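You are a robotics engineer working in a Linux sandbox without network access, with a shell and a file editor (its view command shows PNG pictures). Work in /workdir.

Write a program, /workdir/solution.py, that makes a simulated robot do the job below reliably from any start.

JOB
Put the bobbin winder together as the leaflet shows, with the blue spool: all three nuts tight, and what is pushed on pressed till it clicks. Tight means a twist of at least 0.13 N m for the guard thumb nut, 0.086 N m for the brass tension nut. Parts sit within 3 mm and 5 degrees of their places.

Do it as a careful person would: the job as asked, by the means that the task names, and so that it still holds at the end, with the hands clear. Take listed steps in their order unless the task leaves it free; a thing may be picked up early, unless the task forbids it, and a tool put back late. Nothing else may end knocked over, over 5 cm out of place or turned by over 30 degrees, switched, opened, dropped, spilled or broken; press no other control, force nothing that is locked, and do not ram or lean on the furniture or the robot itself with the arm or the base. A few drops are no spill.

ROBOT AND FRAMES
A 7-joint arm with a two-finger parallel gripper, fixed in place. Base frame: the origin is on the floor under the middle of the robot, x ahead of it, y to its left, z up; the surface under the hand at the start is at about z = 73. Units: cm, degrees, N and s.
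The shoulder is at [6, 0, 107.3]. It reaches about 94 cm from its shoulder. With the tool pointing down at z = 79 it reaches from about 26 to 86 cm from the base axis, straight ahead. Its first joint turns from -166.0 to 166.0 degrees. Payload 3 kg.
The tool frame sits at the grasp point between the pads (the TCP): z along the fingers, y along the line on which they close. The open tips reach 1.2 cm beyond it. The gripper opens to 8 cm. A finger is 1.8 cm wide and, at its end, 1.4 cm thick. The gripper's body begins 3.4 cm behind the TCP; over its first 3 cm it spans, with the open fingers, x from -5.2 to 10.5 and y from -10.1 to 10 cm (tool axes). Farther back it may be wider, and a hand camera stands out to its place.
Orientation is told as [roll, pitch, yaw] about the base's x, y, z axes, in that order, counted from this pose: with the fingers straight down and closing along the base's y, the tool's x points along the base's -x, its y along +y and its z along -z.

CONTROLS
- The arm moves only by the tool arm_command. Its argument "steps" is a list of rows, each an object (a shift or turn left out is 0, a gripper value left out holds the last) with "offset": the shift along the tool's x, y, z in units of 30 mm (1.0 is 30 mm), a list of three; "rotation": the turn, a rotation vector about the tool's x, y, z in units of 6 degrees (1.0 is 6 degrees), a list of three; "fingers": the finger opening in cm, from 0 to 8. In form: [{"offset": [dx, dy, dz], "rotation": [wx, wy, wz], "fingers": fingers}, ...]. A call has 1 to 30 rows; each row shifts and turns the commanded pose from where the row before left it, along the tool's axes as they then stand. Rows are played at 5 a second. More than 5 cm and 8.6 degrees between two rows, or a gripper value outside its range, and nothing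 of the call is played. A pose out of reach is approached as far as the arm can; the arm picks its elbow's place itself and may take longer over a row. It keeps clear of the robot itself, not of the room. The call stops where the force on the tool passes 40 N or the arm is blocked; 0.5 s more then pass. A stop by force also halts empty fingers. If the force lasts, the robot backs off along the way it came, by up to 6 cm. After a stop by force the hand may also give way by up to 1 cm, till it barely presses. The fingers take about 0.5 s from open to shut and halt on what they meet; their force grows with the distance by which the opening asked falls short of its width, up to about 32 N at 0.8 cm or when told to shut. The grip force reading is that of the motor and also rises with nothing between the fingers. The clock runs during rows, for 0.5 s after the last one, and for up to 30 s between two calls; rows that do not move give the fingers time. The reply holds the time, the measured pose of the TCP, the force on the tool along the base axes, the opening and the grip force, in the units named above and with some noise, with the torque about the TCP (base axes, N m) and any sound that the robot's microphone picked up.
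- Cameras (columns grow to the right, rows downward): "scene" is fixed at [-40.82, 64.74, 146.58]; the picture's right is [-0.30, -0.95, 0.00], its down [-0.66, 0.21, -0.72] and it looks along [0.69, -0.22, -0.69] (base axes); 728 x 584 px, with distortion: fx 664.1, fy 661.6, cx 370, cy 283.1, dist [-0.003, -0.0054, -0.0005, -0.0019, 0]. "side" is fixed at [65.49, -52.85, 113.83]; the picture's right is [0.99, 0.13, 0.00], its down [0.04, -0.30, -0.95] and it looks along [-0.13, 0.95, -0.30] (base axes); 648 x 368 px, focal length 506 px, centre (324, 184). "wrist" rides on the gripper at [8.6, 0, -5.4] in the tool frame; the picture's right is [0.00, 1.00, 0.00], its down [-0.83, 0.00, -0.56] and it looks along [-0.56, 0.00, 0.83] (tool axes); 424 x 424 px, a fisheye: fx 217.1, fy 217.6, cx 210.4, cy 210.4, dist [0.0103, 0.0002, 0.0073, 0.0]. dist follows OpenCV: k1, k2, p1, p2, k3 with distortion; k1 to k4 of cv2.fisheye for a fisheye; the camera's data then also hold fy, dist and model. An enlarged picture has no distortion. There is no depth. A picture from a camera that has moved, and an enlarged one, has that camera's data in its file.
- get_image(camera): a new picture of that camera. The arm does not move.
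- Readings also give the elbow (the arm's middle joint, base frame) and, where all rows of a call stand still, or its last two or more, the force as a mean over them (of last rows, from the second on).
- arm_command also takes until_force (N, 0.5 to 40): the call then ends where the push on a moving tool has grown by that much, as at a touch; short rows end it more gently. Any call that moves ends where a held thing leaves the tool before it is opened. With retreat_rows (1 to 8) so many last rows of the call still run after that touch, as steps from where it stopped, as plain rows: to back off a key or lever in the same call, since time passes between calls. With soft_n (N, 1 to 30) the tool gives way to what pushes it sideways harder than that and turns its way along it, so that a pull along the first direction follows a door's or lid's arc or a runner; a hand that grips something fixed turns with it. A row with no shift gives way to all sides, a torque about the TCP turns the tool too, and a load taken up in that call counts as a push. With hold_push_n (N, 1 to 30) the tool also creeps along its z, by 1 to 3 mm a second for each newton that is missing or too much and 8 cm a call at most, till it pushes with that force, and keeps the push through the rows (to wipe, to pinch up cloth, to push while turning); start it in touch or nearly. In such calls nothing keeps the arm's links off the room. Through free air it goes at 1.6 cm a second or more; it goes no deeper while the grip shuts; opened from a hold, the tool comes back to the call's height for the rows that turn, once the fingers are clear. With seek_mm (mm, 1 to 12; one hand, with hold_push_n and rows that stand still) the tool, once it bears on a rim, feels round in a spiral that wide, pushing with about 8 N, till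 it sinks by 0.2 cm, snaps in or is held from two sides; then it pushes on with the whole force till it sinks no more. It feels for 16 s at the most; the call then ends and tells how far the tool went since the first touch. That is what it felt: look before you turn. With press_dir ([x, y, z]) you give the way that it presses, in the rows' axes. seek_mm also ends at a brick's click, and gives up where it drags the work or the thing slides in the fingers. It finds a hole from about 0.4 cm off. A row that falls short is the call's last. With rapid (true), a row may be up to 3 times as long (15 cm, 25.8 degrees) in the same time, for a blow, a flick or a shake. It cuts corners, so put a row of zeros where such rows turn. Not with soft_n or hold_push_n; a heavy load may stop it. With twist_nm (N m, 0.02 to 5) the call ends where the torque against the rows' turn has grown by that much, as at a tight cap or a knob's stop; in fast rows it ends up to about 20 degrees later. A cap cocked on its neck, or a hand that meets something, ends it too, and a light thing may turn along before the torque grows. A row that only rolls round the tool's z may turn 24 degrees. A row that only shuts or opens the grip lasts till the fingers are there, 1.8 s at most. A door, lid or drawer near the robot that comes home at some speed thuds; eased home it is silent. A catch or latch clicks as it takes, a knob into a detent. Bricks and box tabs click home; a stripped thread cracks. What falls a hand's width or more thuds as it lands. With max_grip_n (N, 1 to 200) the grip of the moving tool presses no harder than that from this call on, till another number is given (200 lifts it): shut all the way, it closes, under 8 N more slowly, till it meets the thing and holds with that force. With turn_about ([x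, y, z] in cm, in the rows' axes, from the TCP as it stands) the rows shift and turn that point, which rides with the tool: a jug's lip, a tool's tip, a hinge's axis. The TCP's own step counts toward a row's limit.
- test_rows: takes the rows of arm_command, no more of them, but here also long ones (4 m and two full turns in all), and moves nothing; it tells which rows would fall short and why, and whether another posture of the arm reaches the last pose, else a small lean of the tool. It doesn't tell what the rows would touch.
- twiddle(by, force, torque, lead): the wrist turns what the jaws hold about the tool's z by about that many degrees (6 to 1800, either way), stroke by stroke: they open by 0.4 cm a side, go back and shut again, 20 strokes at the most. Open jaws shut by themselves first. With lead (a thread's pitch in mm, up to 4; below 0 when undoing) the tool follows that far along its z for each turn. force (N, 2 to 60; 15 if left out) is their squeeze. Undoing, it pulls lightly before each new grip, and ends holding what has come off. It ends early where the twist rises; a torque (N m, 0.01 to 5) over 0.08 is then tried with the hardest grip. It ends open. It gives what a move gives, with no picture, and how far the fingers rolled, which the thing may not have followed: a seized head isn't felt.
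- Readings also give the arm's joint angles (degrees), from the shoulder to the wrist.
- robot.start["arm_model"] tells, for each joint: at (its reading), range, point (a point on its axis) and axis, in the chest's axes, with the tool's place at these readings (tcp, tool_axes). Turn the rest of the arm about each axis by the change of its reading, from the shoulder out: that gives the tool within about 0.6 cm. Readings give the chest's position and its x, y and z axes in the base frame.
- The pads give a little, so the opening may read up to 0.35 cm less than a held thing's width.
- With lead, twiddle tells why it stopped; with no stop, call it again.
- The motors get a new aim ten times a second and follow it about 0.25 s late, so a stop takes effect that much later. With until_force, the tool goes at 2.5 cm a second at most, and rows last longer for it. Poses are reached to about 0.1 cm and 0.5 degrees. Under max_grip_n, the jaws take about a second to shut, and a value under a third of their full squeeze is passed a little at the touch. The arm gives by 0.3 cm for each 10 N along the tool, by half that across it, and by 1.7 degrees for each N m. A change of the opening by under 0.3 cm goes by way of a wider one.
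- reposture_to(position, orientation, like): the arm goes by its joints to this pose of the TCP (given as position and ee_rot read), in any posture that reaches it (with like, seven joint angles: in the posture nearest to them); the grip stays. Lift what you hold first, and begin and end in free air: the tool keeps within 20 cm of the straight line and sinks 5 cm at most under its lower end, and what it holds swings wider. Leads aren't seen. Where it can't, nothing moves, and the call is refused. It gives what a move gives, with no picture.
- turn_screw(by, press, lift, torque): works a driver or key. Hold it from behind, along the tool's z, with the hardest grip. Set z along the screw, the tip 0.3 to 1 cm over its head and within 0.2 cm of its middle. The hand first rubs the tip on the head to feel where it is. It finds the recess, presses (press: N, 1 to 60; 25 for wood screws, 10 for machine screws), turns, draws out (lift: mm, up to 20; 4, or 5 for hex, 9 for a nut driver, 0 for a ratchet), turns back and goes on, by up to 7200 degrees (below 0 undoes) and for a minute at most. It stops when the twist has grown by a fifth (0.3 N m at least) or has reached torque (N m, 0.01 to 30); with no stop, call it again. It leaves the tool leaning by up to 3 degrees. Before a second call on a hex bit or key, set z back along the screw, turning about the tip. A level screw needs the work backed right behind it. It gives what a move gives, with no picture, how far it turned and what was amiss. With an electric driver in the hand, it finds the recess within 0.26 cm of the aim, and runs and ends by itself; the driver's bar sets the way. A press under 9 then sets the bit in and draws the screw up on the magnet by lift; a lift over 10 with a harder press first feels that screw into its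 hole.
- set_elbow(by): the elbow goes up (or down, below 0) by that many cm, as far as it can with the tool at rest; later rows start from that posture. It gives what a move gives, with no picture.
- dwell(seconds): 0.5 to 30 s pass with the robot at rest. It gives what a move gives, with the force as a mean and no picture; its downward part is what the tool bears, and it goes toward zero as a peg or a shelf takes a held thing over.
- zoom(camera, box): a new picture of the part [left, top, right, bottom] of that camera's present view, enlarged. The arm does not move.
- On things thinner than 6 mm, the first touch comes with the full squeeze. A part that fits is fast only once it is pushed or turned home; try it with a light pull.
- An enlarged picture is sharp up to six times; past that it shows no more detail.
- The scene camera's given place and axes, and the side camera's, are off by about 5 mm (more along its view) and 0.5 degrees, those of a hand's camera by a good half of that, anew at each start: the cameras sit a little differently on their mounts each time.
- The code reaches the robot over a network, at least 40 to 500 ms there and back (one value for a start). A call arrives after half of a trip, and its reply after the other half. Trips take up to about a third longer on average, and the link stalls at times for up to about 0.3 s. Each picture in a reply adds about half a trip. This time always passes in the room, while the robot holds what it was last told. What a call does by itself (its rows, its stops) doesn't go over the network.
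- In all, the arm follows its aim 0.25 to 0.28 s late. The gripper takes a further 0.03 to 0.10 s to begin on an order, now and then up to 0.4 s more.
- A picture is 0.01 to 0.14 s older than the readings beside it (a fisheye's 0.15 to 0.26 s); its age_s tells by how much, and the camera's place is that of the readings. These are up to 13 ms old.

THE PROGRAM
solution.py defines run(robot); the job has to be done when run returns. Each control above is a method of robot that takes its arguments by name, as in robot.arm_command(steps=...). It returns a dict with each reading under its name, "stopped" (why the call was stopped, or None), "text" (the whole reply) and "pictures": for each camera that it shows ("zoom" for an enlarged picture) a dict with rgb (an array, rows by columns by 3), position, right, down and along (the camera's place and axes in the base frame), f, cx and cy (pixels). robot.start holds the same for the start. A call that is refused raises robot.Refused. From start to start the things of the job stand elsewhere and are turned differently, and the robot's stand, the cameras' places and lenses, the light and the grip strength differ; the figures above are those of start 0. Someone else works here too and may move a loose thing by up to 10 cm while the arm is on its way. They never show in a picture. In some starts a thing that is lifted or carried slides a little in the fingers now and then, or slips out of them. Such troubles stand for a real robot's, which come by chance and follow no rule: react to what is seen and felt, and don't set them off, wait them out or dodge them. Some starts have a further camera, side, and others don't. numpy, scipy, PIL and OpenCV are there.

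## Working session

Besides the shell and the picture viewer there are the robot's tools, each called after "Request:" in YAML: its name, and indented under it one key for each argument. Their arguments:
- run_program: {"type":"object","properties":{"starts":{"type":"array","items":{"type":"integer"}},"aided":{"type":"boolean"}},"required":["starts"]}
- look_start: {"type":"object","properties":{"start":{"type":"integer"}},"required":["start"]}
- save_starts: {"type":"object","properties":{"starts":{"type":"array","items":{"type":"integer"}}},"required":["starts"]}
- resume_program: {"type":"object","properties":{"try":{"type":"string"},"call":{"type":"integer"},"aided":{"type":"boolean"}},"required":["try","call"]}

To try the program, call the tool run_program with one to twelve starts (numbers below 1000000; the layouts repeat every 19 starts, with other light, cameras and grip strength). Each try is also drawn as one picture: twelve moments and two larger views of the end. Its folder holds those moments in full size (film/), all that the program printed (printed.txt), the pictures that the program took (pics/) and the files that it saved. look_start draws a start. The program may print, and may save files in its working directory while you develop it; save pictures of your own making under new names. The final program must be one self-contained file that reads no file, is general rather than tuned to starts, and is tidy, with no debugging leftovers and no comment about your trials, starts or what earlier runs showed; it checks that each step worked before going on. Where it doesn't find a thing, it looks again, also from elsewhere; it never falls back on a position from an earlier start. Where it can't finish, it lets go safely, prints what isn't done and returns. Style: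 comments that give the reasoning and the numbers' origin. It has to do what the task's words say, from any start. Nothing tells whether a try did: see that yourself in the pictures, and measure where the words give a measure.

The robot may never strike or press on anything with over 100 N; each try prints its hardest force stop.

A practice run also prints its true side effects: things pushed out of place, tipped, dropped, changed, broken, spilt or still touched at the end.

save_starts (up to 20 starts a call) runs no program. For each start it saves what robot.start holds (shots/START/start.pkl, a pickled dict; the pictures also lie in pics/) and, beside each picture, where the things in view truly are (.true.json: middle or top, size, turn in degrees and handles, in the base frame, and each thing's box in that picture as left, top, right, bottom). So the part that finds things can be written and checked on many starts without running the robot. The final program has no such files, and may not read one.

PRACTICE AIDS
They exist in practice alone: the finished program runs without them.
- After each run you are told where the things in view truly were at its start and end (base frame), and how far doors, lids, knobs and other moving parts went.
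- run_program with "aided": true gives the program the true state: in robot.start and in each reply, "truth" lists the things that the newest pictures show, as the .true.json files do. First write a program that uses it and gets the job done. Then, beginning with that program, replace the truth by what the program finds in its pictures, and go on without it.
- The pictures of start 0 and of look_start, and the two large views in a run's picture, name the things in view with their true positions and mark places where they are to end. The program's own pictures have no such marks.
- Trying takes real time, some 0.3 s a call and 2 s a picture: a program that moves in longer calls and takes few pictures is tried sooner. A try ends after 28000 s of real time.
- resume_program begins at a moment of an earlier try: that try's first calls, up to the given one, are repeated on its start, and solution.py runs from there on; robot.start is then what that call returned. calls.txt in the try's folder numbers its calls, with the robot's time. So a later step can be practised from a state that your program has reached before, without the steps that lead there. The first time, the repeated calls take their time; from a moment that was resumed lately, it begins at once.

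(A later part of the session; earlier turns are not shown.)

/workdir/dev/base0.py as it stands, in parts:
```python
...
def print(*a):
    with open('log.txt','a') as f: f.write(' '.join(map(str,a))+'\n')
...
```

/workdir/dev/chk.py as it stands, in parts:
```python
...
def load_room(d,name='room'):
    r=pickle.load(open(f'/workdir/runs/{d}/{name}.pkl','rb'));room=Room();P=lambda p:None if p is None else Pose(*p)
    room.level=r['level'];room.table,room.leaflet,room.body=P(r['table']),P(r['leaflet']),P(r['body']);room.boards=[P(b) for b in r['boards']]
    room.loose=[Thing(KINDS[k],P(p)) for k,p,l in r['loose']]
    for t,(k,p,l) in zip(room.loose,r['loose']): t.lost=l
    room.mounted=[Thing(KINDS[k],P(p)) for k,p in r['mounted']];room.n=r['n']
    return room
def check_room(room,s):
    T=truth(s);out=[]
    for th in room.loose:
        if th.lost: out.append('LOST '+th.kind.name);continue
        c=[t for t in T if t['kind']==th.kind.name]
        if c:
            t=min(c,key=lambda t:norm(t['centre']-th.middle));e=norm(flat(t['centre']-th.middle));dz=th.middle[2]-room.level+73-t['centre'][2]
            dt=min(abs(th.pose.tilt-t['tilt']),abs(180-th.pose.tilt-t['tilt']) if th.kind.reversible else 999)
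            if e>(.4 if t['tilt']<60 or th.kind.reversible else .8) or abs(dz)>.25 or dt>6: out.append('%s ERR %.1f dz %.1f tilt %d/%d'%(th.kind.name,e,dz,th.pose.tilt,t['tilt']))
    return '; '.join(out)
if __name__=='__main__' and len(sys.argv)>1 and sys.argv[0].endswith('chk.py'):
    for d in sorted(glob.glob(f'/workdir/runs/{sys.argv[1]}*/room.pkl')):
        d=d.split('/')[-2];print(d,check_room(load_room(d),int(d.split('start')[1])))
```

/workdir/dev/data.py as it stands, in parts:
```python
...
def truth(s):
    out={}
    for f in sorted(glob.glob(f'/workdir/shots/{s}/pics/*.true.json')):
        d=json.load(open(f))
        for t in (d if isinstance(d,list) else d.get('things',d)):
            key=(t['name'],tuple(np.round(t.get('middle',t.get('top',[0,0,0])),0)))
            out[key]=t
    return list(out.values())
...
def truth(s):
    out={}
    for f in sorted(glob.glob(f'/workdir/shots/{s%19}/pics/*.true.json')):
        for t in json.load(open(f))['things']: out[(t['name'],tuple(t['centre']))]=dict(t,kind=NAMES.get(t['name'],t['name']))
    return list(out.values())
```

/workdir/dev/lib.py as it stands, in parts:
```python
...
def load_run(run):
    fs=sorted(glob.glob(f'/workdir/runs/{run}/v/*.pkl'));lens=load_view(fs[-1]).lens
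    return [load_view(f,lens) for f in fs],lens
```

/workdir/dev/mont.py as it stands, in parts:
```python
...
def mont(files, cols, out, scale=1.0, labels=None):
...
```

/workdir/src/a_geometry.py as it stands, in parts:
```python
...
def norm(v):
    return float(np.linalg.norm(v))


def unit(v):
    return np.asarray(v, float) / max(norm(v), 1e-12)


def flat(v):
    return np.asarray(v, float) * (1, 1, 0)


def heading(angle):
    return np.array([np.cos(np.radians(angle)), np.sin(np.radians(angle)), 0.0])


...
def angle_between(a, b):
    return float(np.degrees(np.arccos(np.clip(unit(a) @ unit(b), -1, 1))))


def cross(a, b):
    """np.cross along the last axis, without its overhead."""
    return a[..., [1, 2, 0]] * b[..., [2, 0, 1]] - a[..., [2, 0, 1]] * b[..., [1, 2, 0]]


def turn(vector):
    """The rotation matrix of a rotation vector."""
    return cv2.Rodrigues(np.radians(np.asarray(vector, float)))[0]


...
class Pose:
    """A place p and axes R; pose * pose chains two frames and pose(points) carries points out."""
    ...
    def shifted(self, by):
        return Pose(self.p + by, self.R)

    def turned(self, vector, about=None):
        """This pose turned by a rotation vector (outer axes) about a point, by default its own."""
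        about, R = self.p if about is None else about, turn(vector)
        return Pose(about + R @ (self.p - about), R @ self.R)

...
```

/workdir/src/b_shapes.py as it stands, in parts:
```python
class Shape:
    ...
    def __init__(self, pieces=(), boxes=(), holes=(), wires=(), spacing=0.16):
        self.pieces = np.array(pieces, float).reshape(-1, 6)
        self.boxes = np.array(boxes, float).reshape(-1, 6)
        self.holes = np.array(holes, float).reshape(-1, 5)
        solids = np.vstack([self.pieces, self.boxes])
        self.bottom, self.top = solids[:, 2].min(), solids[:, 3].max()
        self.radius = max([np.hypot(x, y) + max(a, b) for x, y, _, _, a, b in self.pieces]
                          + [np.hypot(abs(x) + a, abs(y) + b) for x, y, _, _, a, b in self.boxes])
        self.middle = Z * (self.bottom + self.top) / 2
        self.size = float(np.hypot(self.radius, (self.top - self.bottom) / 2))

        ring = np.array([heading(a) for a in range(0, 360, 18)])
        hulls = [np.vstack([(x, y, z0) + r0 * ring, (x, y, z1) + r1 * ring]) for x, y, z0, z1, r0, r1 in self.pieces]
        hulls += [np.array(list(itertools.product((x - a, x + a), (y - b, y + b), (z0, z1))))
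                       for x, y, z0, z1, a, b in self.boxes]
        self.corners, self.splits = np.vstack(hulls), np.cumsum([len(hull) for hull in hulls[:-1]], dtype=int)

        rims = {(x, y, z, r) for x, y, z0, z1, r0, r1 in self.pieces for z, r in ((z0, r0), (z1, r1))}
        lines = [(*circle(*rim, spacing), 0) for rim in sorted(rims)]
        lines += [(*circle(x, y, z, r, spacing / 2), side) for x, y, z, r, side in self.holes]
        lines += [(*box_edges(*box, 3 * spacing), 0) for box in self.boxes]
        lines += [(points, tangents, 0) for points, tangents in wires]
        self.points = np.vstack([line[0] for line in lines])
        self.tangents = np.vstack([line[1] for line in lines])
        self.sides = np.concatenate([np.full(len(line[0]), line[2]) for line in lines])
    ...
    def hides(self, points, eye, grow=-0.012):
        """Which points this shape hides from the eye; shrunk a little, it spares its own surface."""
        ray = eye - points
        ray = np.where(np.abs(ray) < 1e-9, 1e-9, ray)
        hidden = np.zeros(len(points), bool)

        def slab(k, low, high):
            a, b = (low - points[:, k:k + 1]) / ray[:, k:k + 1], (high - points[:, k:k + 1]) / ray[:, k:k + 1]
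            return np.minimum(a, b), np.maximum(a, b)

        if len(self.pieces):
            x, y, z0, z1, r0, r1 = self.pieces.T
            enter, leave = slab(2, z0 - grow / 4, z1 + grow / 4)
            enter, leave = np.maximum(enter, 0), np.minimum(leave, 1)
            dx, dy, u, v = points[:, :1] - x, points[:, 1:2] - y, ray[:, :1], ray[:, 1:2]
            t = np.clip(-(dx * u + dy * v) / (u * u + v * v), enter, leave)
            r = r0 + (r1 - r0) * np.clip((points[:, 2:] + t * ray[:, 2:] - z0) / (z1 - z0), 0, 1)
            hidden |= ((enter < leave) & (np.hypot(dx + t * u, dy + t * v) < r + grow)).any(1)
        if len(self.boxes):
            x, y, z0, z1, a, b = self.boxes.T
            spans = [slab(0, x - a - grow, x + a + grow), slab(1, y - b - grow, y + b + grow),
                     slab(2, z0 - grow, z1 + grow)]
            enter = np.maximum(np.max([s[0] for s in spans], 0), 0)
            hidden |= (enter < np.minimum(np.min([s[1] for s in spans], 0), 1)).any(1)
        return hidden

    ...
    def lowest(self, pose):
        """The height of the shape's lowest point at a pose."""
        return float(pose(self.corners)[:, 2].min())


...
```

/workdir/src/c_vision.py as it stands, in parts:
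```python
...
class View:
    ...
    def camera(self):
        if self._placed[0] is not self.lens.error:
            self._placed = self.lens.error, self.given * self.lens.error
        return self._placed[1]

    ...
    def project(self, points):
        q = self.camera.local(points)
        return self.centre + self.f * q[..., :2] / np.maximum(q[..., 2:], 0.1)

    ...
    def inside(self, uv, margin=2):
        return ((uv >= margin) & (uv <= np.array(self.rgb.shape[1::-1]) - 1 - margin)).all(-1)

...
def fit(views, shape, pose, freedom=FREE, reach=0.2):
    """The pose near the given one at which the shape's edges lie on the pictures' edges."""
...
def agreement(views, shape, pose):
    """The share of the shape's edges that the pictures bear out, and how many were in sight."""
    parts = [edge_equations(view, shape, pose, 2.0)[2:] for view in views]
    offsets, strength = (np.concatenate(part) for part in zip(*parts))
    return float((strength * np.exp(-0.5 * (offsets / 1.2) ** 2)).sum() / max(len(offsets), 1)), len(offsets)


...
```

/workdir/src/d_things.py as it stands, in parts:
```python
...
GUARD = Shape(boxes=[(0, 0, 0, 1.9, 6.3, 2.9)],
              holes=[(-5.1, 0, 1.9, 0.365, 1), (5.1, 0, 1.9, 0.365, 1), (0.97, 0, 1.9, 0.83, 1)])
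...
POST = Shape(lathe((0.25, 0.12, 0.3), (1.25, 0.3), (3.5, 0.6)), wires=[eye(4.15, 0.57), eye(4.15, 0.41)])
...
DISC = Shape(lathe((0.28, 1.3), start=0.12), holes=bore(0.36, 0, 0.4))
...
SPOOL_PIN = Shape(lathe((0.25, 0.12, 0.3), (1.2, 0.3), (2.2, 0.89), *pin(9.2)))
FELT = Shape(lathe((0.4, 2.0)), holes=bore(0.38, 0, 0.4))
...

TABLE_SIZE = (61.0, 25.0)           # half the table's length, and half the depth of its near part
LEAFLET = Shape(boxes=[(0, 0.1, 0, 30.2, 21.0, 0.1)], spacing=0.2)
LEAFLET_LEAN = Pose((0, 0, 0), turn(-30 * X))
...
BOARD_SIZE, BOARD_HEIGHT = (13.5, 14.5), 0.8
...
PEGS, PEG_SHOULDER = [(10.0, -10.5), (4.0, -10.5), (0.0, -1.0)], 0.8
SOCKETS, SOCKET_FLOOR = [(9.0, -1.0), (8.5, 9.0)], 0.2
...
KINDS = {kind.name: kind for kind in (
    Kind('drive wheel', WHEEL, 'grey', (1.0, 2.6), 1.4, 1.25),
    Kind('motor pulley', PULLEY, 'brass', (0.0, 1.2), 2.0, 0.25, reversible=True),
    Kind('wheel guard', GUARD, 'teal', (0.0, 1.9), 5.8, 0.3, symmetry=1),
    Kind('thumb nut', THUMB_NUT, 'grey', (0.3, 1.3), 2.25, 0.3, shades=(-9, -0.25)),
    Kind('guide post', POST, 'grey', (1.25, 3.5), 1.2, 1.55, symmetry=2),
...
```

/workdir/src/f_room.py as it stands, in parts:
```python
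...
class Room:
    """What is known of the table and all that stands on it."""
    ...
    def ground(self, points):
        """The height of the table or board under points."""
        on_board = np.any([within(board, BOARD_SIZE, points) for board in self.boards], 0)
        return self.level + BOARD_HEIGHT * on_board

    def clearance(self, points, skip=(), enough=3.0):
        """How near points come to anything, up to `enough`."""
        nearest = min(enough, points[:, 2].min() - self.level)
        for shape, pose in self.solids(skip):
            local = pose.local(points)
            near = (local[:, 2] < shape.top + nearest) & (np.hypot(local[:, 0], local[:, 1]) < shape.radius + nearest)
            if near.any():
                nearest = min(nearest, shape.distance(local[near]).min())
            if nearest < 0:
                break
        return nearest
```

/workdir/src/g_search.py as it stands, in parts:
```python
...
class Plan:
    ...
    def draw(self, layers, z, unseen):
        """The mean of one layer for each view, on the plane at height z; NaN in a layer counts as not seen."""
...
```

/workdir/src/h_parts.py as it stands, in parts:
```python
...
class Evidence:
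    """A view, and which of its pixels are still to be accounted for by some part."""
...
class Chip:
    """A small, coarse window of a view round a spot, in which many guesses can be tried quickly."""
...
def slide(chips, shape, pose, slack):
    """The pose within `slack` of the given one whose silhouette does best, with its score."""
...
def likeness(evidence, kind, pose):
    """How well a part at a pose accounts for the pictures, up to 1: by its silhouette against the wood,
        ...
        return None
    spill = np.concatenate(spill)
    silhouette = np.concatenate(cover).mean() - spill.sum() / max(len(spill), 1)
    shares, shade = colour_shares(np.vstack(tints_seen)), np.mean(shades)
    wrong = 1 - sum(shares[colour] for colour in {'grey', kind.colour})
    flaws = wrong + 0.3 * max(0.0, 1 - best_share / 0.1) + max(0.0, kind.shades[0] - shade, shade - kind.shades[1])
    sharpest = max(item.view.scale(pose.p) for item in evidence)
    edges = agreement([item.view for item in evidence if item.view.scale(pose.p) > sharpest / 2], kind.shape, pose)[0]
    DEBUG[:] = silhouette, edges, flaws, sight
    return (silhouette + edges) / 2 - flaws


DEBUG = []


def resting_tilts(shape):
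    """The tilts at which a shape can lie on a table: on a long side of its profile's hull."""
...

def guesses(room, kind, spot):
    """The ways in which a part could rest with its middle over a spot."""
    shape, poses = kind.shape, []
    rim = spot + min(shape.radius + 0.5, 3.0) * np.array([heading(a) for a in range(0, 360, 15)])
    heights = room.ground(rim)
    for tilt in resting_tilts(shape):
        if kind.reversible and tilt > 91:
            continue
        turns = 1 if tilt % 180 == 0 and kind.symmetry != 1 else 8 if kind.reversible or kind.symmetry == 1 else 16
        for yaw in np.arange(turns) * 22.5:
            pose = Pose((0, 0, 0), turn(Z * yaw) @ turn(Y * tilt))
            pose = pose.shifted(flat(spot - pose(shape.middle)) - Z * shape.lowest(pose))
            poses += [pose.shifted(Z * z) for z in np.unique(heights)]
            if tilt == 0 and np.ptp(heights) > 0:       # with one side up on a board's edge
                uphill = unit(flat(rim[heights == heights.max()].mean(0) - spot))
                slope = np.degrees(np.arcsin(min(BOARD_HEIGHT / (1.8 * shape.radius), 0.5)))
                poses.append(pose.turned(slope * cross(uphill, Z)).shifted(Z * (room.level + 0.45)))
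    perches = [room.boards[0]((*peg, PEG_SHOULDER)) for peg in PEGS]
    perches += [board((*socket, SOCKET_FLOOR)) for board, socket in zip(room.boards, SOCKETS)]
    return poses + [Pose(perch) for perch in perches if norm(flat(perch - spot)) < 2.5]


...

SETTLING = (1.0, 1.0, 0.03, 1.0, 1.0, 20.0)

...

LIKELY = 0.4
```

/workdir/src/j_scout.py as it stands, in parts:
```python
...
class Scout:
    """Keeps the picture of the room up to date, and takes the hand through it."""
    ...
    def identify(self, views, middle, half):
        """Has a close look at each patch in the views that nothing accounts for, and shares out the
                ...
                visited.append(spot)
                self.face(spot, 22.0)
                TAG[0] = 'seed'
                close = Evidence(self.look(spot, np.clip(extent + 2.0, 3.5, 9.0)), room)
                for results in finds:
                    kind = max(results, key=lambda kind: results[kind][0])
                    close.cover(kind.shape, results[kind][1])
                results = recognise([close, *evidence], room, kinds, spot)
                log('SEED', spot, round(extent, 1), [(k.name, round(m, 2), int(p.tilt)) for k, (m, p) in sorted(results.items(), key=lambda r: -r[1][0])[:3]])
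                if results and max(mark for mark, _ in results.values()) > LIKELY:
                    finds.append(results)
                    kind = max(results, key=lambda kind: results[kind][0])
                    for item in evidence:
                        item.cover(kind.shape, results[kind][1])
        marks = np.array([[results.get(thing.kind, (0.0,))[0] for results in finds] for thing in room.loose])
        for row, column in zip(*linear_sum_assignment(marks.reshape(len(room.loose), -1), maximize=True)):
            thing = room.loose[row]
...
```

```bash
cd /workdir; python3 - <<'E'
import re
p='src/h_parts.py';s=open(p).read()
a=s.index("def guesses(room, kind, spot):");b=s.index("SETTLING = ")
s=s[:a]+'''def guesses(room, kind, spot, eye):
    """The ways in which a part could rest where the eye sees a spot."""
    shape, poses = kind.shape, []
    rim = spot + min(shape.radius + 0.5, 3.0) * np.array([heading(a) for a in range(0, 360, 15)])
    heights = room.ground(rim)
    for tilt in resting_tilts(shape):
        if kind.reversible and tilt > 91:
            continue
        turns = 1 if tilt % 180 == 0 and kind.symmetry != 1 else 8 if kind.reversible or kind.symmetry == 1 else 16
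        for yaw in np.arange(turns) * 22.5:
            pose = Pose((0, 0, 0), turn(Z * yaw) @ turn(Y * tilt))
            pose = pose.shifted(flat(spot - pose(shape.middle)) - Z * shape.lowest(pose))
            poses += [pose.shifted(Z * z) for z in np.unique(heights)]
            if tilt == 0 and np.ptp(heights) > 0:       # with one side up on a board's edge
                uphill = unit(flat(rim[heights == heights.max()].mean(0) - spot))
                slope = np.degrees(np.arcsin(min(BOARD_HEIGHT / (1.5 * shape.radius), 0.5)))
                poses.append(pose.turned(slope * cross(uphill, Z)).shifted(Z * (room.level + 0.45)))
    # A tall part shows beyond its foot.
    nearer = [flat(eye - spot) * (pose(shape.middle)[2] - spot[2]) / (eye[2] - spot[2]) for pose in poses]
    poses += [pose.shifted(by) for pose, by in zip(poses, nearer) if norm(by) > 1.0]
    return poses + [perch for perch in room.perches(kind) if norm(flat(perch.p - spot)) < 2.5]


def oddness(room, shape, pose):
    """What speaks against a pose: a squat part seldom leaves its foot, and none floats or sinks into another."""
    squat = shape.top - shape.bottom < 2.8 * shape.radius
    gap = room.clearance(pose(np.vstack([shape.corners, shape.middle])), room.loose, 1.5)
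    perched = any(norm(perch.p - pose.p) < 0.5 for perch in room.perches())
    return 0.12 * (squat and pose.tilt > 45) + (0.0 if perched else 0.4 * np.clip(abs(gap) - 0.25, 0, 0.6))


def recognise(evidence, room, kinds, spot, slack=2.0):
    """For the kinds of part that could be at a spot: {kind: (likeness, pose)}."""
    evidence = [item for item in evidence if item.view.inside(item.view.project(spot), 3)]
    if not evidence:
        return {}
    views, chips = [item.view for item in evidence], [Chip(item, spot, 10.0) for item in evidence]
    eye = np.mean([view.camera.p for view in views], 0)
    tried = [(*slide(chips, kind.shape, pose, slack), kind) for kind in kinds for pose in guesses(room, kind, spot, eye)]
    best = max(score for score, _, _ in tried)
    tried = [(score - oddness(room, kind.shape, pose), pose, kind) for score, pose, kind in tried
             if score > max(0.15, best - 0.3)]
    results, tries = {}, collections.Counter()
    for _, pose, kind in sorted(tried, key=lambda guess: -guess[0]):
        tries[kind] += 1
        if tries[kind] > 4:
            continue
        for way in [pose] + ([pose.turned(pose.axis * 180)] if kind.symmetry == 1 else []):
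            way = fit(views, kind.shape, way, LEANING if 1 < way.tilt < 45 else SETTLING, 0.3)
            mark = (likeness(evidence, kind, way) or 0.0) - oddness(room, kind.shape, way)
            if mark > results.get(kind, (0.0,))[0]:
                results[kind] = mark, way
    return results


'''+s[b:]
s=s.replace("SETTLING = (1.0, 1.0, 0.03, 1.0, 1.0, 20.0)","SETTLING, LEANING = (1.0, 1.0, 0.03, 1.0, 1.0, 20.0), (1.0, 1.0, 0.1, 10.0, 10.0, 20.0)")
s=s.replace("    DEBUG[:] = silhouette, edges, flaws, sight\n","").replace("DEBUG = []\n\n\n","")
open(p,'w').write(s)
p='src/f_room.py';s=open(p).read()
s=s.replace('''    def clearance(self''','''    def perches(self, kind=None):
        """The places on the boards that take a kind of part, or any: pegs for flat rings, sockets for spigots."""
        pegs = [self.boards[0] * Pose((*peg, PEG_SHOULDER)) for peg in PEGS]
        sockets = [board * Pose((*socket, SOCKET_FLOOR)) for board, socket in zip(self.boards, SOCKETS)]
        return pegs * (kind is None or kind.shape in (DISC, FELT)) + sockets * (kind is None or kind.shape in SPIGOTS)

    def clearance(self''')
open(p,'w').write(s)
p='src/d_things.py';s=open(p).read()
s=s.replace("\nTABLE_SIZE = ","SPIGOTS = POST, SPOOL_PIN            # these stand in a hole; all other parts go over a pin or stud\n\nTABLE_SIZE = ")
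open(p,'w').write(s)
E
cat > dev/replay.py <<'E'
exec(open('/workdir/dev/chk.py').read().split("if __name__")[0])
import time
TAG=[''];VERB=[0]
def log(*a):
    if VERB[0]: print(*a)
def replay(d):
    vs,lens=load_run(d);room=load_room(d)
    room.loose=Room().loose;room.mounted=[]
    sweep=[v for v in vs if v.tag=='survey'];sweep=sweep[:18];close=[v for v in vs if v.tag=='seed']
    sc=Scout.__new__(Scout);sc.room=room;sc.held=None
    class A: tool=Pose((40,40,100))
    sc.arm=A();sc.face=lambda *a,**k:None
    def look(p,half,skip=()):
        v=min(close,key=lambda v:norm(flat(v.d['point']-p)));A.tool=v.tool;return v
    sc.look=look
    t=time.time();sc.identify(sweep,room.table.p,66)
    print(d,'%.0fs'%(time.time()-t),check_room(room,int(d.split('start')[1])),flush=True)
    return sc
if __name__=='__main__':
    VERB[0]=len(sys.argv)>2
    for d in sorted(glob.glob(f'/workdir/runs/{sys.argv[1]}*/room.pkl')): replay(d.split('/')[-2])
E
sed -i "s/dz=th.middle\[2\]-room.level+73-t\['centre'\]\[2\]/dz=th.middle[2]-room.level+73-t['centre'][2]+(.6*th.pose.axis[2] if th.kind.name=='guide post' else 0)/" dev/chk.py
sed -i "s/(k.name, round(m, 2), int(p.tilt))/(k.name, round(float(m), 2), int(p.tilt))/" src/j_scout.py
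(python3 dev/replay.py 015_start3 & python3 dev/replay.py 015_start4; wait)
```

```text
015_start40 50s 
015_start38 57s wheel guard ERR 0.7 dz 0.0 tilt 1/0
015_start46 42s 
015_start39 53s wheel guard ERR 0.6 dz -0.6 tilt 2/5
```

```bash
cd /workdir; cat > /tmp/g1.py <<'E'
exec(open('/workdir/dev/replay.py').read().split("if __name__")[0])
ims=[]
for d in ['015_start38','015_start39']:
    vs,lens=load_run(d);room=load_room(d);room.loose=Room().loose
    t=[t for t in truth(int(d[9:])) if t['kind']=='wheel guard'][0];print(t['centre'],t['yaw'],t['tilt'],t['size'] if 'size' in t else t)
    close=min([v for v in vs if v.tag=='seed'],key=lambda v:norm(v.d['point']-t['centre']))
    ev=[Evidence(v,room) for v in [close]+vs[:18]]
    r=recognise(ev,room,[KINDS['wheel guard']],close.d['point'])
    m,p=r[KINDS['wheel guard']];print(m,p(GUARD.middle),p.yaw,p.tilt)
    ims.append(draw(close,[(GUARD,p)],1))
    for i in range(3):
        p=fit([close],GUARD,p,LEANING,.6);print(p(GUARD.middle),p.yaw,p.tilt,likeness(ev,KINDS['wheel guard'],p))
    ims.append(draw(close,[(GUARD,p)],1))
mont(ims,2,'/tmp/a.png',.8)
E
python3 /tmp/g1.py
```

```text
Traceback (most recent call last):
  File "/tmp/g1.py", line 1, in <module>
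    exec(open('/workdir/dev/replay.py').read().split("if __name__")[0])
    ~~~~^^^^^^^^^^^^^^^^^^^^^^^^^^^^^^^^^^^^^^^^^^^^^^^^^^^^^^^^^^^^^^^
  File "<string>", line 1
    exec(open('/workdir/dev/chk.py').read().split("
                                                  ^
SyntaxError: unterminated string literal (detected at line 1)
```

View /tmp/a.png

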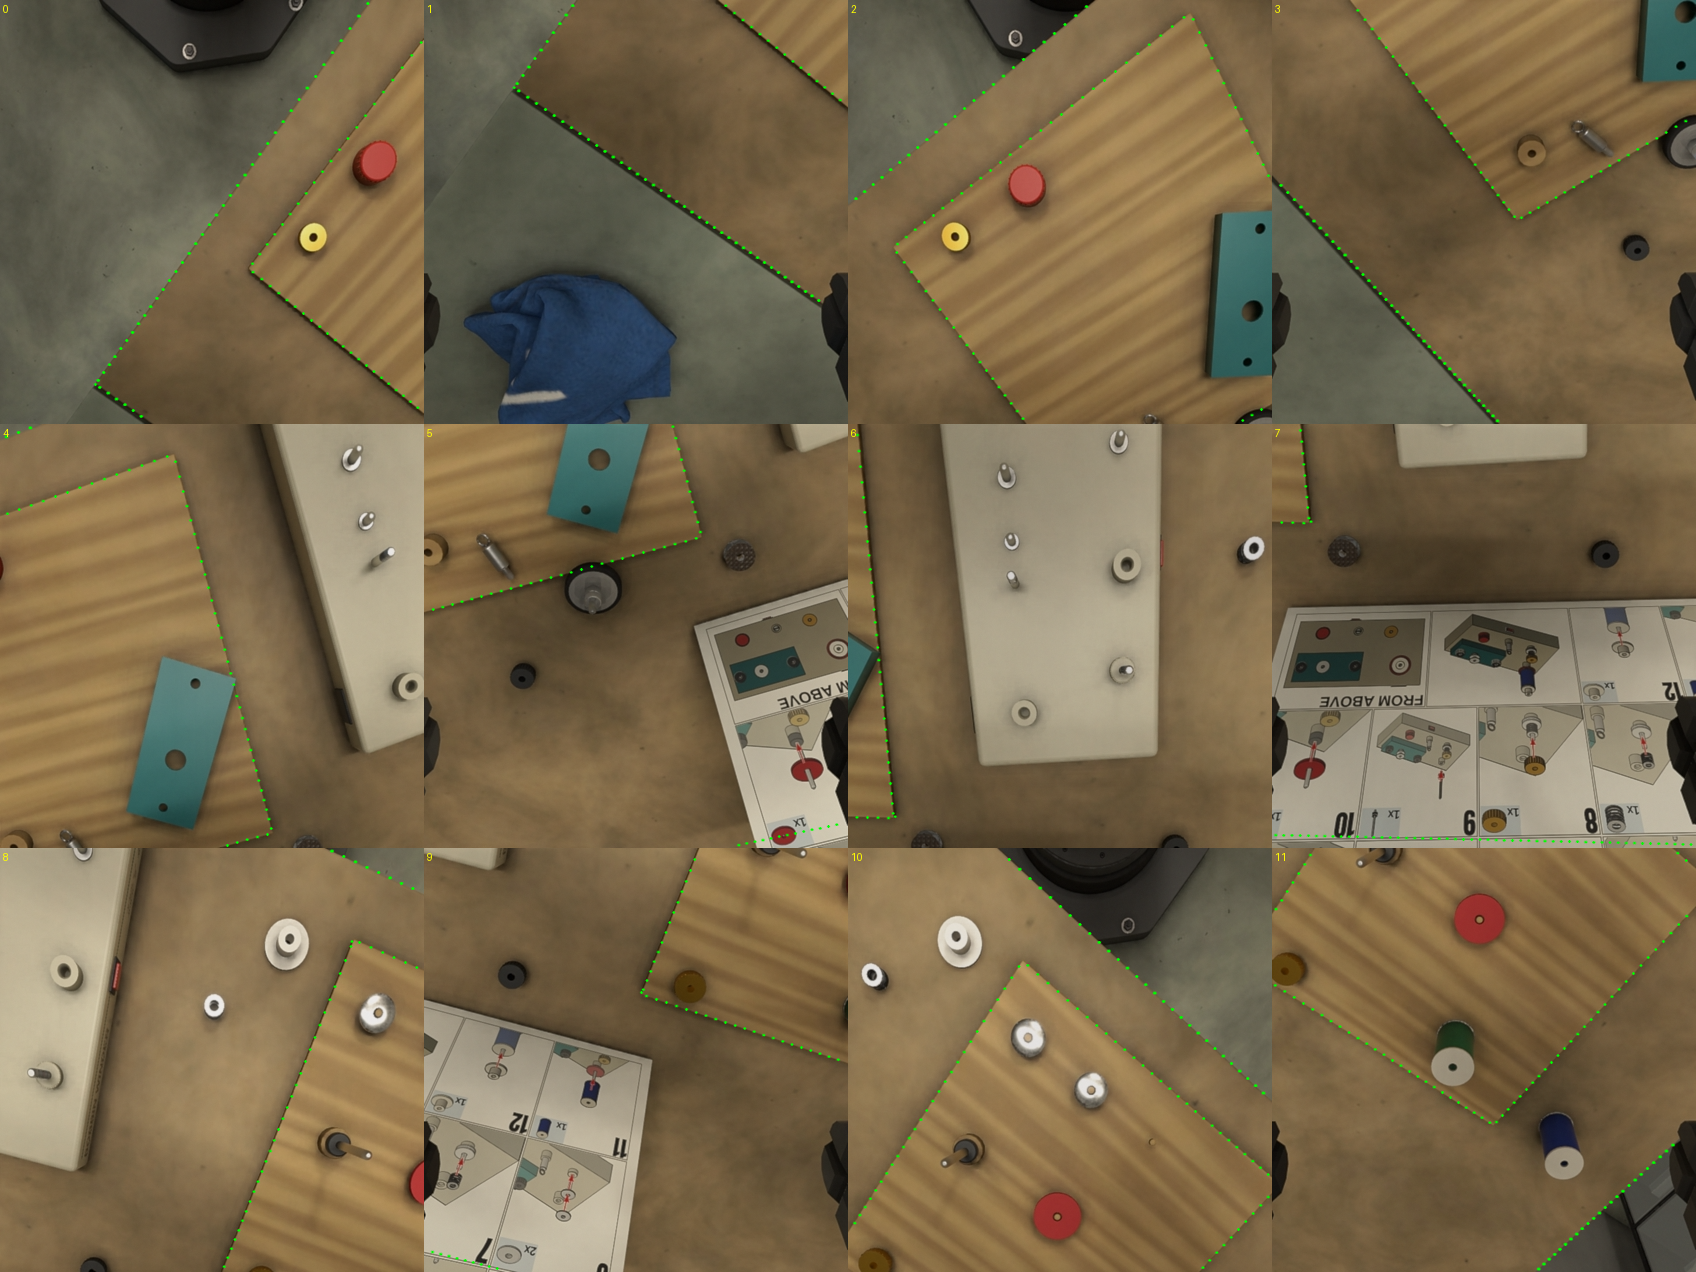

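```bash
cd /workdir; python3 - <<'E'
s=open('dev/chk.py').read();a=s.index("if __name__")
open('dev/rooms.py','w').write(s[:a]);open('dev/chk.py','w').write("exec(open('/workdir/dev/rooms.py').read())\n"+s[a:])
s=open('dev/replay.py').read().split('\n',1)[1]
open('dev/replay.py','w').write("exec(open('/workdir/dev/rooms.py').read())\n"+s.replace("if __name__=='__main__':","if sys.argv[0].endswith('replay.py'):"))
s=open('/tmp/g1.py').read().split('\n',1)[1];open('/tmp/g1.py','w').write("exec(open('/workdir/dev/replay.py').read())\n"+s)
E
rm -f /tmp/a.png; python3 /tmp/g1.py
```

```text
[76.4, 40.1, 74.7] -144.0 0 [12.6, 5.8, 1.9]
0.42520667659349676 [76.88  39.622 74.8  ] -136.44550999194237 1.329171890675929
[76.795 39.716 74.804] -136.89480528994483 6.014433996502477 0.4452603135677362
[76.741 39.775 74.78 ] -137.94423488121362 5.1080762209143575 0.46818395389998246
[76.662 39.9   74.717] -139.94164423978734 3.402833118535913 0.511075826130103
[71.8, 28.7, 74.5] 42.0 5 [12.6, 5.8, 1.9]
0.433179784207549 [71.632 29.254 73.983] -137.34148244724514 2.786038228896903
[71.672 29.272 73.933] -137.16906715537667 2.6643754251223988 0.4812090992927551
[71.687 29.283 73.901] -137.14794368115963 2.5952756308091134 0.4773966905362401
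[71.694 29.288 73.887] -137.14017805793736 2.570921151443287 0.47711607813835144
```

View /tmp/a.png

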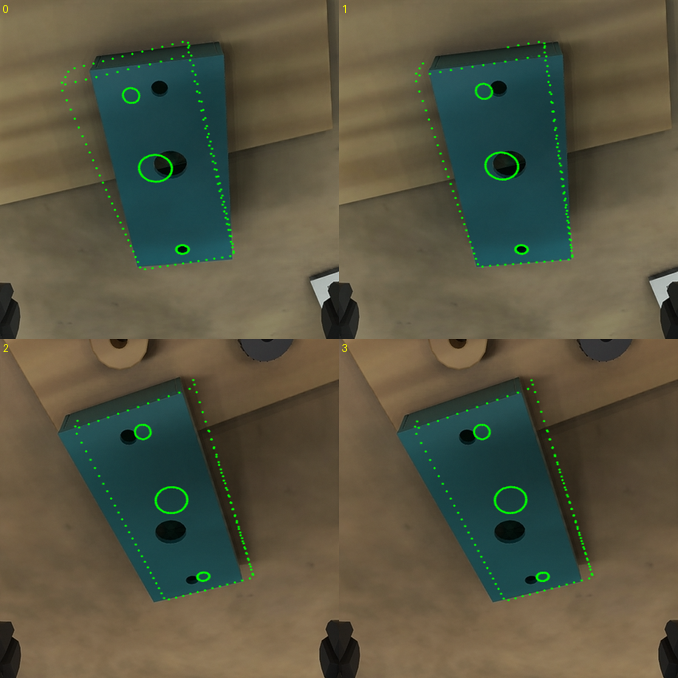

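```bash
cd /workdir; python3 - <<'E'
p='src/h_parts.py';s=open(p).read()
s=s.replace('''        for way in [pose] + ([pose.turned(pose.axis * 180)] if kind.symmetry == 1 else []):
            way = fit(''','''        if kind.symmetry == 1 or 45 < pose.tilt < 135:      # a long outline needs a finer yaw than the guesses have
            pose = max((slide(chips, kind.shape, pose.turned(Z * yaw, pose(kind.shape.middle)), 0.8)
                        for yaw in np.arange(-12, 13, 3)), key=lambda slid: slid[0])[1]
        for way in [pose] + ([pose.turned(pose.axis * 180)] if kind.symmetry == 1 else []):
            way = fit(''')
open(p,'w').write(s)
E
python3 /tmp/g1.py; (python3 dev/replay.py 015_start3 v > /tmp/o1 & python3 dev/replay.py 015_start4 v > /tmp/o2; wait); cat /tmp/o1 /tmp/o2 | awk '/^015/ {print; next} {print}' | python3 -c "
import sys,re
for l in sys.stdin:
    if l.startswith('015'): print(l.strip());continue
    r=eval(l[l.index('[(') if '[(' in l else l.rindex('['):])
    if r and (r[0][1]<.62 or len(r)>1 and r[0][1]-r[1][1]<.1): print(l[5:22],r[:2])
"
```

```text
[76.4, 40.1, 74.7] -144.0 0 [12.6, 5.8, 1.9]
0.8212115450909264 [76.444 40.089 74.773] -143.68563019080935 0.07592240221083804
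[76.454 40.096 74.758] -143.68943879965653 0.14278515950183104 0.817410669828716
[76.455 40.096 74.757] -143.68922817607307 0.14959975924837485 0.815440551230782
[76.455 40.096 74.757] -143.6888122699305 0.1486122326778126 0.8151811518167195
[71.8, 28.7, 74.5] 42.0 5 [12.6, 5.8, 1.9]
0.4401018817779922 [71.636 29.256 73.983] 42.671842317395914 2.800140315930255
[71.676 29.275 73.936] 42.88100032830441 2.712201860388247 0.482027640781457
[71.69  29.285 73.904] 42.886098863643134 2.594982493434434 0.4834438809120807
[71.698 29.291 73.888] 42.88929143723465 2.5523441995075884 0.4813033813013621
[58.044 13.255 74 [('guide post', 0.52, 1), ('spring', 0.28, 0)]
[81.744 26.755 74 [('tension disc', 0.46, 0), ('thumb nut', 0.3, 0)]
015_start38 66s
[64.246 23.624 74 [('tension disc', 0.4, 0), ('bobbin', 0.31, 2)]
[72.046 29.024 74 [('wheel guard', 0.44, 2)]
[57.346 57.224 74 [('spool pin', 0.33, 94), ('drive wheel', 0.28, 0)]
[32.146 26.324 74 [('guide post', 0.51, 0), ('spool cap', 0.08, 0)]
[48.646  5.024 74 [('bobbin', 0.53, 27), ('spool cap', 0.31, 26)]
[73.546 26.024 74 [('spool pin', 0.0, 94)]
[16.546 61.724 74 [('spool pin', 0.37, 96), ('guide post', 0.29, 91)]
015_start39 79s wheel guard ERR 0.6 dz -0.6 tilt 2/5
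[43.37  55.221 74 [('thumb nut', 0.72, 0), ('bobbin', 0.64, 0)]
[69.77  21.621 74 [('guide post', 0.48, 90), ('spring', 0.35, 0)]
[71.27  16.521 74 [('tension disc', 0.33, 0), ('bobbin', 0.32, 0)]
015_start40 61s
[20.615 61.324 74 [('spool pin', 0.61, 0), ('bobbin', 0.5, 1)]
[55.115 31.324 74 [('guide post', 0.4, 89), ('spring', 0.38, 0)]
[69.515 22.624 74 [('tension disc', 0.3, 0), ('spring', 0.27, 0)]
[69.515 16.324 74 [('speed knob', 0.59, 0), ('felt pad', 0.46, 0)]
[72.815 42.724 74 [('bobbin', 0.43, 0), ('tension disc', 0.38, 1)]
[66.815 48.124 74 [('guide post', 0.34, 89), ('spool pin', 0.33, 94)]
015_start46 65s LOST guide post
```

```bash
cd /workdir; cat > /tmp/g2.py <<'E'
exec(open('/workdir/dev/replay.py').read())
ims=[]
for d,name in [('015_start46','guide post'),('015_start46','bobbin'),('015_start40','guide post'),('015_start46','spool pin')]:
    vs,lens=load_run(d);room=load_room(d);room.loose=Room().loose
    t=[t for t in truth(int(d[9:])) if t['kind']==name][0];print(t['centre'],t['yaw'],t['tilt'])
    close=min([v for v in vs if v.tag=='seed'],key=lambda v:norm(v.d['point']-t['centre']))
    ev=[Evidence(v,room) for v in [close]+vs[:18]]
    k=KINDS[name];r=recognise(ev,room,[k],close.d['point'])
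    m,p=r[k];print(m,p(k.shape.middle),p.yaw,p.tilt,agreement([close],k.shape,p),likeness(ev[:1],k,p),likeness(ev[1:],k,p),oddness(room,k.shape,p))
    ims+=[close.rgb,draw(close,[(k.shape,p)],1),np.uint8(np.dstack([close.foreign]*3)*255)]
mont(ims,6,'/tmp/a.png',.7)
E
python3 /tmp/g2.py
```

```text
[55.0, 31.3, 74.4] -174.0 90
0.3975505232810973 [54.969 31.898 74.517] -56.21754254792787 89.73870619338932 (0.6144038618607751, 137) 0.3612298369407654 0.6157896518707275 0.0
[73.3, 43.0, 73.5] 81.0 0
0.4336286783218384 [73.305 43.015 73.658] -1.5086296948628737 0.9078835878015364 (0.7289723304633717, 154) 0.41367897391319275 0.3342821002006531 0.0
[69.7, 21.4, 74.4] -30.0 90
0.4776191711425781 [69.933 21.968 74.439] 93.78164104971154 90.21941784045192 (0.5323261590282525, 136) 0.46652525663375854 0.287170946598053 0.0
[20.5, 61.0, 78.6] -45.0 0
0.6129408478736877 [20.53  61.005 78.752] -44.408907377628964 0.18937593614088957 (0.7175139429607261, 106) 0.6080217957496643 0.7423118948936462 0.0
```

View /tmp/a.png

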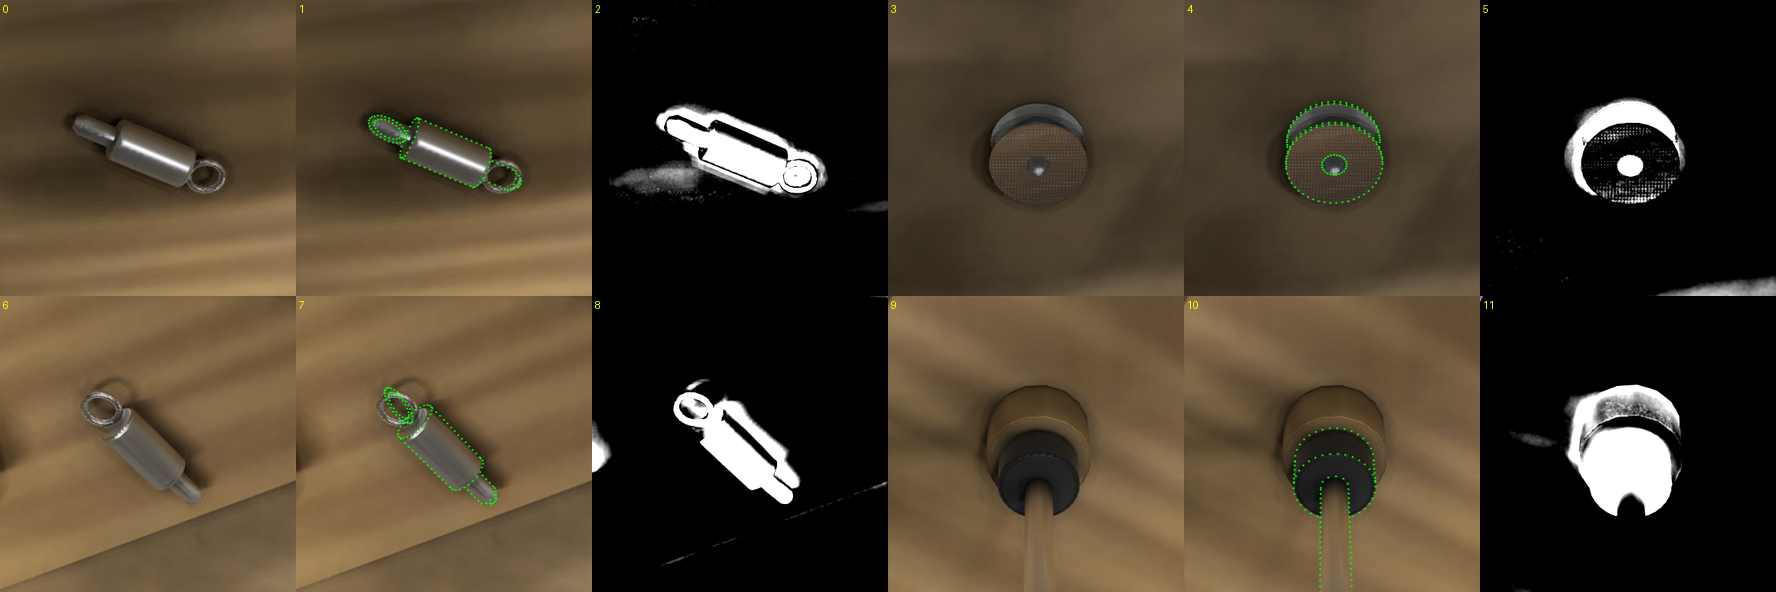

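```bash
cd /workdir; python3 - <<'E'
p='src/b_shapes.py';s=open(p).read()
s=s.replace('''        solids = np.vstack([self.pieces, self.boxes])
''','''        # Wires hide nothing, but they are in the hand's way like a round piece.
        self.bounds = np.vstack([self.pieces, *[(0, 0, p[:, 2].min(), p[:, 2].max(), *[np.hypot(*p.T[:2]).max()] * 2)
                                                for p, _ in wires]])
        solids = np.vstack([self.bounds, self.boxes])
''')
s=s.replace('''                       for x, y, z0, z1, a, b in self.boxes]
        self.corners''','''                  for x, y, z0, z1, a, b in self.boxes]
        hulls += [points for points, _ in wires]
        self.corners''')
s=s.replace('''        if len(self.pieces):
            x, y, z0, z1, r0, r1 = self.pieces.T
            out = [''','''        if len(self.bounds):
            x, y, z0, z1, r0, r1 = self.bounds.T
            out = [''')
open(p,'w').write(s)
p='src/h_parts.py';s=open(p).read()
a=s.index("def guesses(room, kind, spot, eye):");b=s.index("SETTLING, LEANING = ")
s=s[:a]+'''TIPPINGS = np.array([turn(slope * heading(a)) for slope in (0, 3, 5, 7, 10, 14, 19, 25, 32) for a in range(0, 360, 15)])


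def settled(room, shape, pose):
    """Tips an upright part the way that brings its middle lowest, as when one side is up on a board's edge."""
    middle = pose(shape.middle)
    rim = pose(shape.points[::len(shape.points) // 80 + 1]) - middle
    points = flat(middle) + rim @ TIPPINGS.transpose(0, 2, 1)
    heights = (room.ground(points) - points[..., 2]).max(1)
    R = TIPPINGS[heights.argmin()] @ pose.R
    return Pose(flat(middle) + Z * heights.min() - R @ shape.middle, R)


def guesses(room, kind, spot, eye):
    """The ways in which a part could rest where the eye sees a spot."""
    shape, poses = kind.shape, []
    around = min(shape.radius, 2.0) * np.array([heading(a) for a in range(0, 360, 45)])
    heights = np.unique(room.ground(spot + around))
    for tilt in resting_tilts(shape):
        if kind.reversible and tilt > 91:
            continue
        turns = 1 if tilt % 180 == 0 and kind.symmetry != 1 else 8 if kind.reversible or kind.symmetry == 1 else 16
        for yaw in np.arange(turns) * 22.5:
            pose = Pose((0, 0, 0), turn(Z * yaw) @ turn(Y * tilt) @ turn(Z * 90))
            pose = pose.shifted(flat(spot - pose(shape.middle)) - Z * shape.lowest(pose))
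            poses += [pose.shifted(Z * z) for z in heights]
            if tilt == 0 and shape.squat:
                tipped = [settled(room, shape, pose.shifted(by)) for by in [0 * X, *around[::2] / 3]]
                poses += [pose for pose in tipped if pose.tilt > 1]
    # A tall part shows beyond its foot.
    nearer = [flat(eye - spot) * (pose(shape.middle)[2] - spot[2]) / (eye[2] - spot[2]) for pose in poses]
    poses += [pose.shifted(by) for pose, by in zip(poses, nearer) if norm(by) > 1.0]
    return poses + [perch for perch in room.perches(kind) if norm(flat(perch.p - spot)) < 2.5]


def oddness(room, kind, pose):
    """What speaks against a pose: a squat part seldom leaves its foot, and none floats or sinks into the ground."""
    if any(norm(perch.p - pose.p) < 0.5 for perch in room.perches(kind)):
        return 0.0
    points = pose(kind.shape.points)
    gap = (points[:, 2] - room.ground(points)).min()
    taken = any(norm(flat(perch.p - pose(kind.shape.middle))) < 1.2 for perch in room.perches())
    return 0.12 * (kind.shape.squat and pose.tilt > 45) + 0.4 * np.clip(abs(gap) - 0.25, 0, 0.6) + 0.25 * taken


def spins(kind, pose):
    """The turns about its own axis that a part's outline can't tell apart, but its edges can."""
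    return [pose.turned(pose.axis * by) for by in ((0,), (0, 180), (0, 45, 90, 135))[kind.symmetry]]


def recognise(evidence, room, kinds, spot, slack=2.0):
    """For the kinds of part that could be at a spot: {kind: (likeness, pose)}."""
    evidence = [item for item in evidence if item.view.inside(item.view.project(spot), 3)]
    if not evidence:
        return {}
    views, chips = [item.view for item in evidence], [Chip(item, spot, 10.0) for item in evidence]
    eye = np.mean([view.camera.p for view in views], 0)
    slid = [(*slide(chips, kind.shape, pose, slack), kind) for kind in kinds for pose in guesses(room, kind, spot, eye)]
    least = max(0.15, max(score for score, _, _ in slid) - 0.3)
    results, tried = {}, collections.defaultdict(list)
    for _, pose, kind in sorted(((score - oddness(room, kind, pose), pose, kind) for score, pose, kind in slid
                                 if score > least), key=lambda guess: -guess[0]):
        shape = kind.shape
        if len(tried[kind]) == 3 or any(norm(pose.p - other.p) < 0.35 + 0.2 * shape.size
                                        and angle_between(pose.axis, other.axis) < (4 if pose.tilt < 45 else 25)
                                        for other in tried[kind]):
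            continue
        tried[kind].append(pose)
        if kind.symmetry == 1 or 45 < pose.tilt < 135:      # a long outline needs a finer yaw than the guesses have
            pose = max((slide(chips, shape, pose.turned(Z * yaw, pose(shape.middle)), 0.8)
                        for yaw in np.arange(-12, 13, 3)), key=lambda slid: slid[0])[1]
        for way in spins(kind, pose):
            way = fit(views, shape, way, LEANING if 1 < way.tilt < 45 else SETTLING, 0.3)
            mark = (likeness(evidence, kind, way) or 0.0) - oddness(room, kind, way)
            if mark > results.get(kind, (0.0,))[0]:
                results[kind] = mark, way
    return results


'''+s[b:]
s=s.replace("return (silhouette + edges) / 2 - flaws","return 0.4 * silhouette + 0.6 * edges - flaws").replace("LIKELY = 0.4","LIKELY = 0.35")
open(p,'w').write(s)
p='src/b_shapes.py';s=open(p).read()
s=s.replace('''        self.size = float(''','''        self.squat = self.top - self.bottom < 2.8 * self.radius
        self.size = float(''')
open(p,'w').write(s)
E
sed -i "s/+(.6\*th.pose.axis\[2\] if th.kind.name=='guide post' else 0)//" dev/rooms.py
cat > dev/weak.py <<'E'
import sys,re
for l in sys.stdin:
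    if not l.startswith('SEED'): print(l.strip());continue
    r=eval(l[l.index('[(') if '[(' in l else l.rindex('['):])
    if r and r[0][1]>.33 and (r[0][1]<.6 or len(r)>1 and r[0][1]-r[1][1]<.08): print(l[5:22],r[:2])
E
(python3 dev/replay.py 015_start3 v > /tmp/o1 & python3 dev/replay.py 015_start4 v > /tmp/o2; wait); cat /tmp/o1 /tmp/o2 | python3 dev/weak.py
```

```text
[58.044 13.255 74 [('guide post', 0.55, 0), ('spool pin', 0.26, 1)]
015_start38 67s
[72.046 29.024 74 [('wheel guard', 0.45, 4)]
[32.146 26.324 74 [('guide post', 0.57, 0)]
[48.646  5.024 74 [('bobbin', 0.56, 27), ('tension disc', 0.51, 27)]
015_start39 78s wheel guard ERR 0.6 dz -0.1 tilt 4/5
[69.77  21.621 74 [('guide post', 0.51, 89), ('spring', 0.35, 90)]
015_start40 55s
[55.115 31.324 74 [('guide post', 0.58, 88), ('spring', 0.37, 0)]
[69.515 16.324 74 [('speed knob', 0.59, 0), ('felt pad', 0.44, 1)]
[72.815 42.724 74 [('bobbin', 0.5, 0), ('tension disc', 0.42, 1)]
[66.815 48.124 74 [('guide post', 0.35, 90), ('spool pin', 0.31, 94)]
015_start46 60s
```

```bash
cd /workdir; sed -i "s/for d,name in .*/for d,name in [('015_start39','wheel guard'),('015_start39','bobbin')]:/" /tmp/g2.py; python3 /tmp/g2.py
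```

```text
[71.8, 28.7, 74.5] 42.0 5Traceback (most recent call last):
  File "/tmp/g2.py", line 9, in <module>
    m,p=r[k];print(m,p(k.shape.middle),p.yaw,p.tilt,agreement([close],k.shape,p),likeness(ev[:1],k,p),likeness(ev[1:],k,p),oddness(room,k.shape,p))
                                                                                                                           ~~~~~~~^^^^^^^^^^^^^^^^
  File "/workdir/src/h_parts.py", line 165, in oddness
    if any(norm(perch.p - pose.p) < 0.5 for perch in room.perches(kind)):
                                                     ~~~~~~~~~~~~^^^^^^
  File "/workdir/src/f_room.py", line 64, in perches
    return pegs * (kind is None or kind.shape in (DISC, FELT)) + sockets * (kind is None or kind.shape in SPIGOTS)
                                   ^^^^^^^^^^
AttributeError: 'Shape' object has no attribute 'shape'
```

View /tmp/a.png

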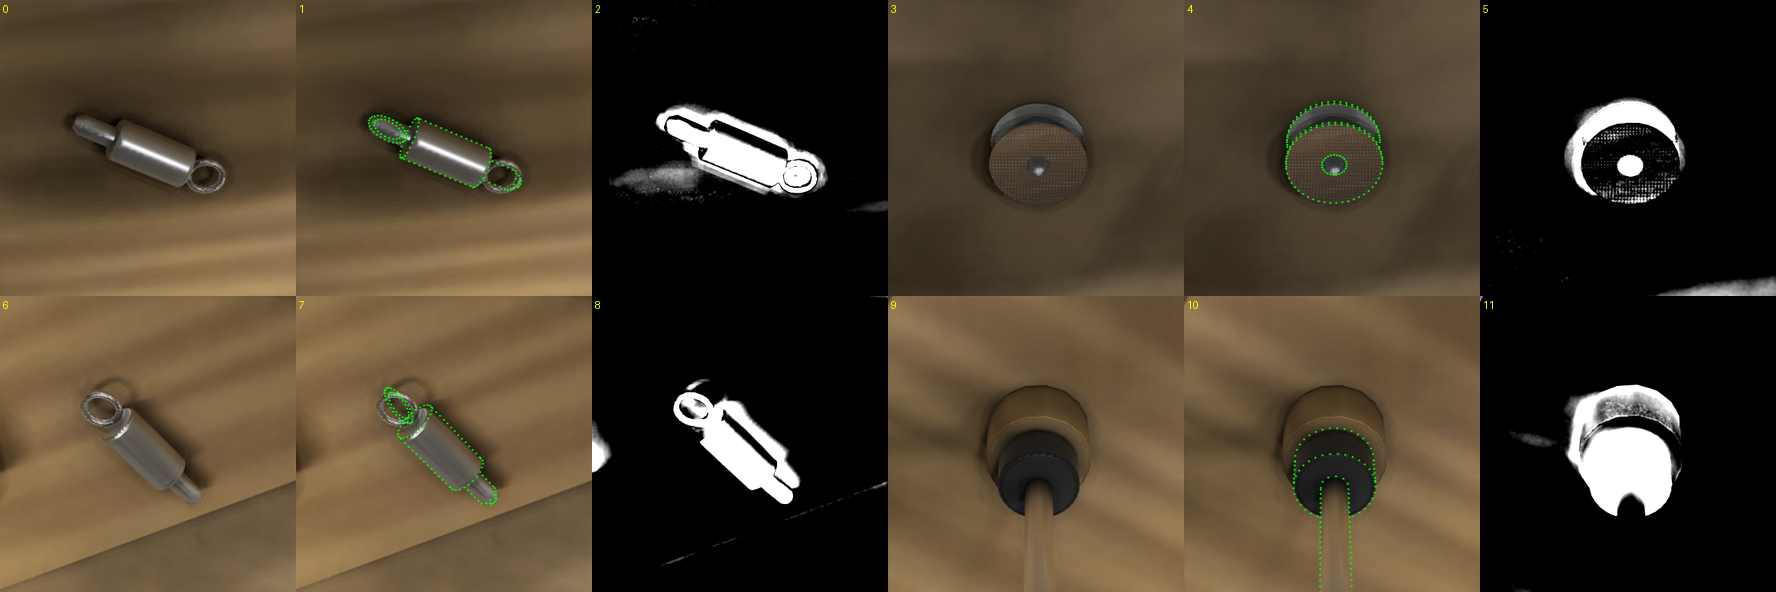

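```bash
cd /workdir; rm /tmp/a.png; sed -i "s/oddness(room,k.shape,p)/oddness(room,k,p)/; s/mont(ims,6,'\/tmp\/a.png',.7)/mont(ims,6,'\/tmp\/a.png',.6)/" /tmp/g2.py; python3 /tmp/g2.py
```

```text
[71.8, 28.7, 74.5] 42.0 5
0.453735888004303 [71.402 29.175 74.402] 41.71569481382128 4.740868051311395 (0.3753918632790619, 218) 0.4457441568374634 0.2429317981004715 0.0
[48.7, 5.1, 74.0] 95.0 27
0.5646463697473074 [48.654  5.112 74.12 ] 93.52737991252893 27.195234586220487 (0.7950536085819885, 151) 0.7083815932273864 0.04488129844499189 0.0
```

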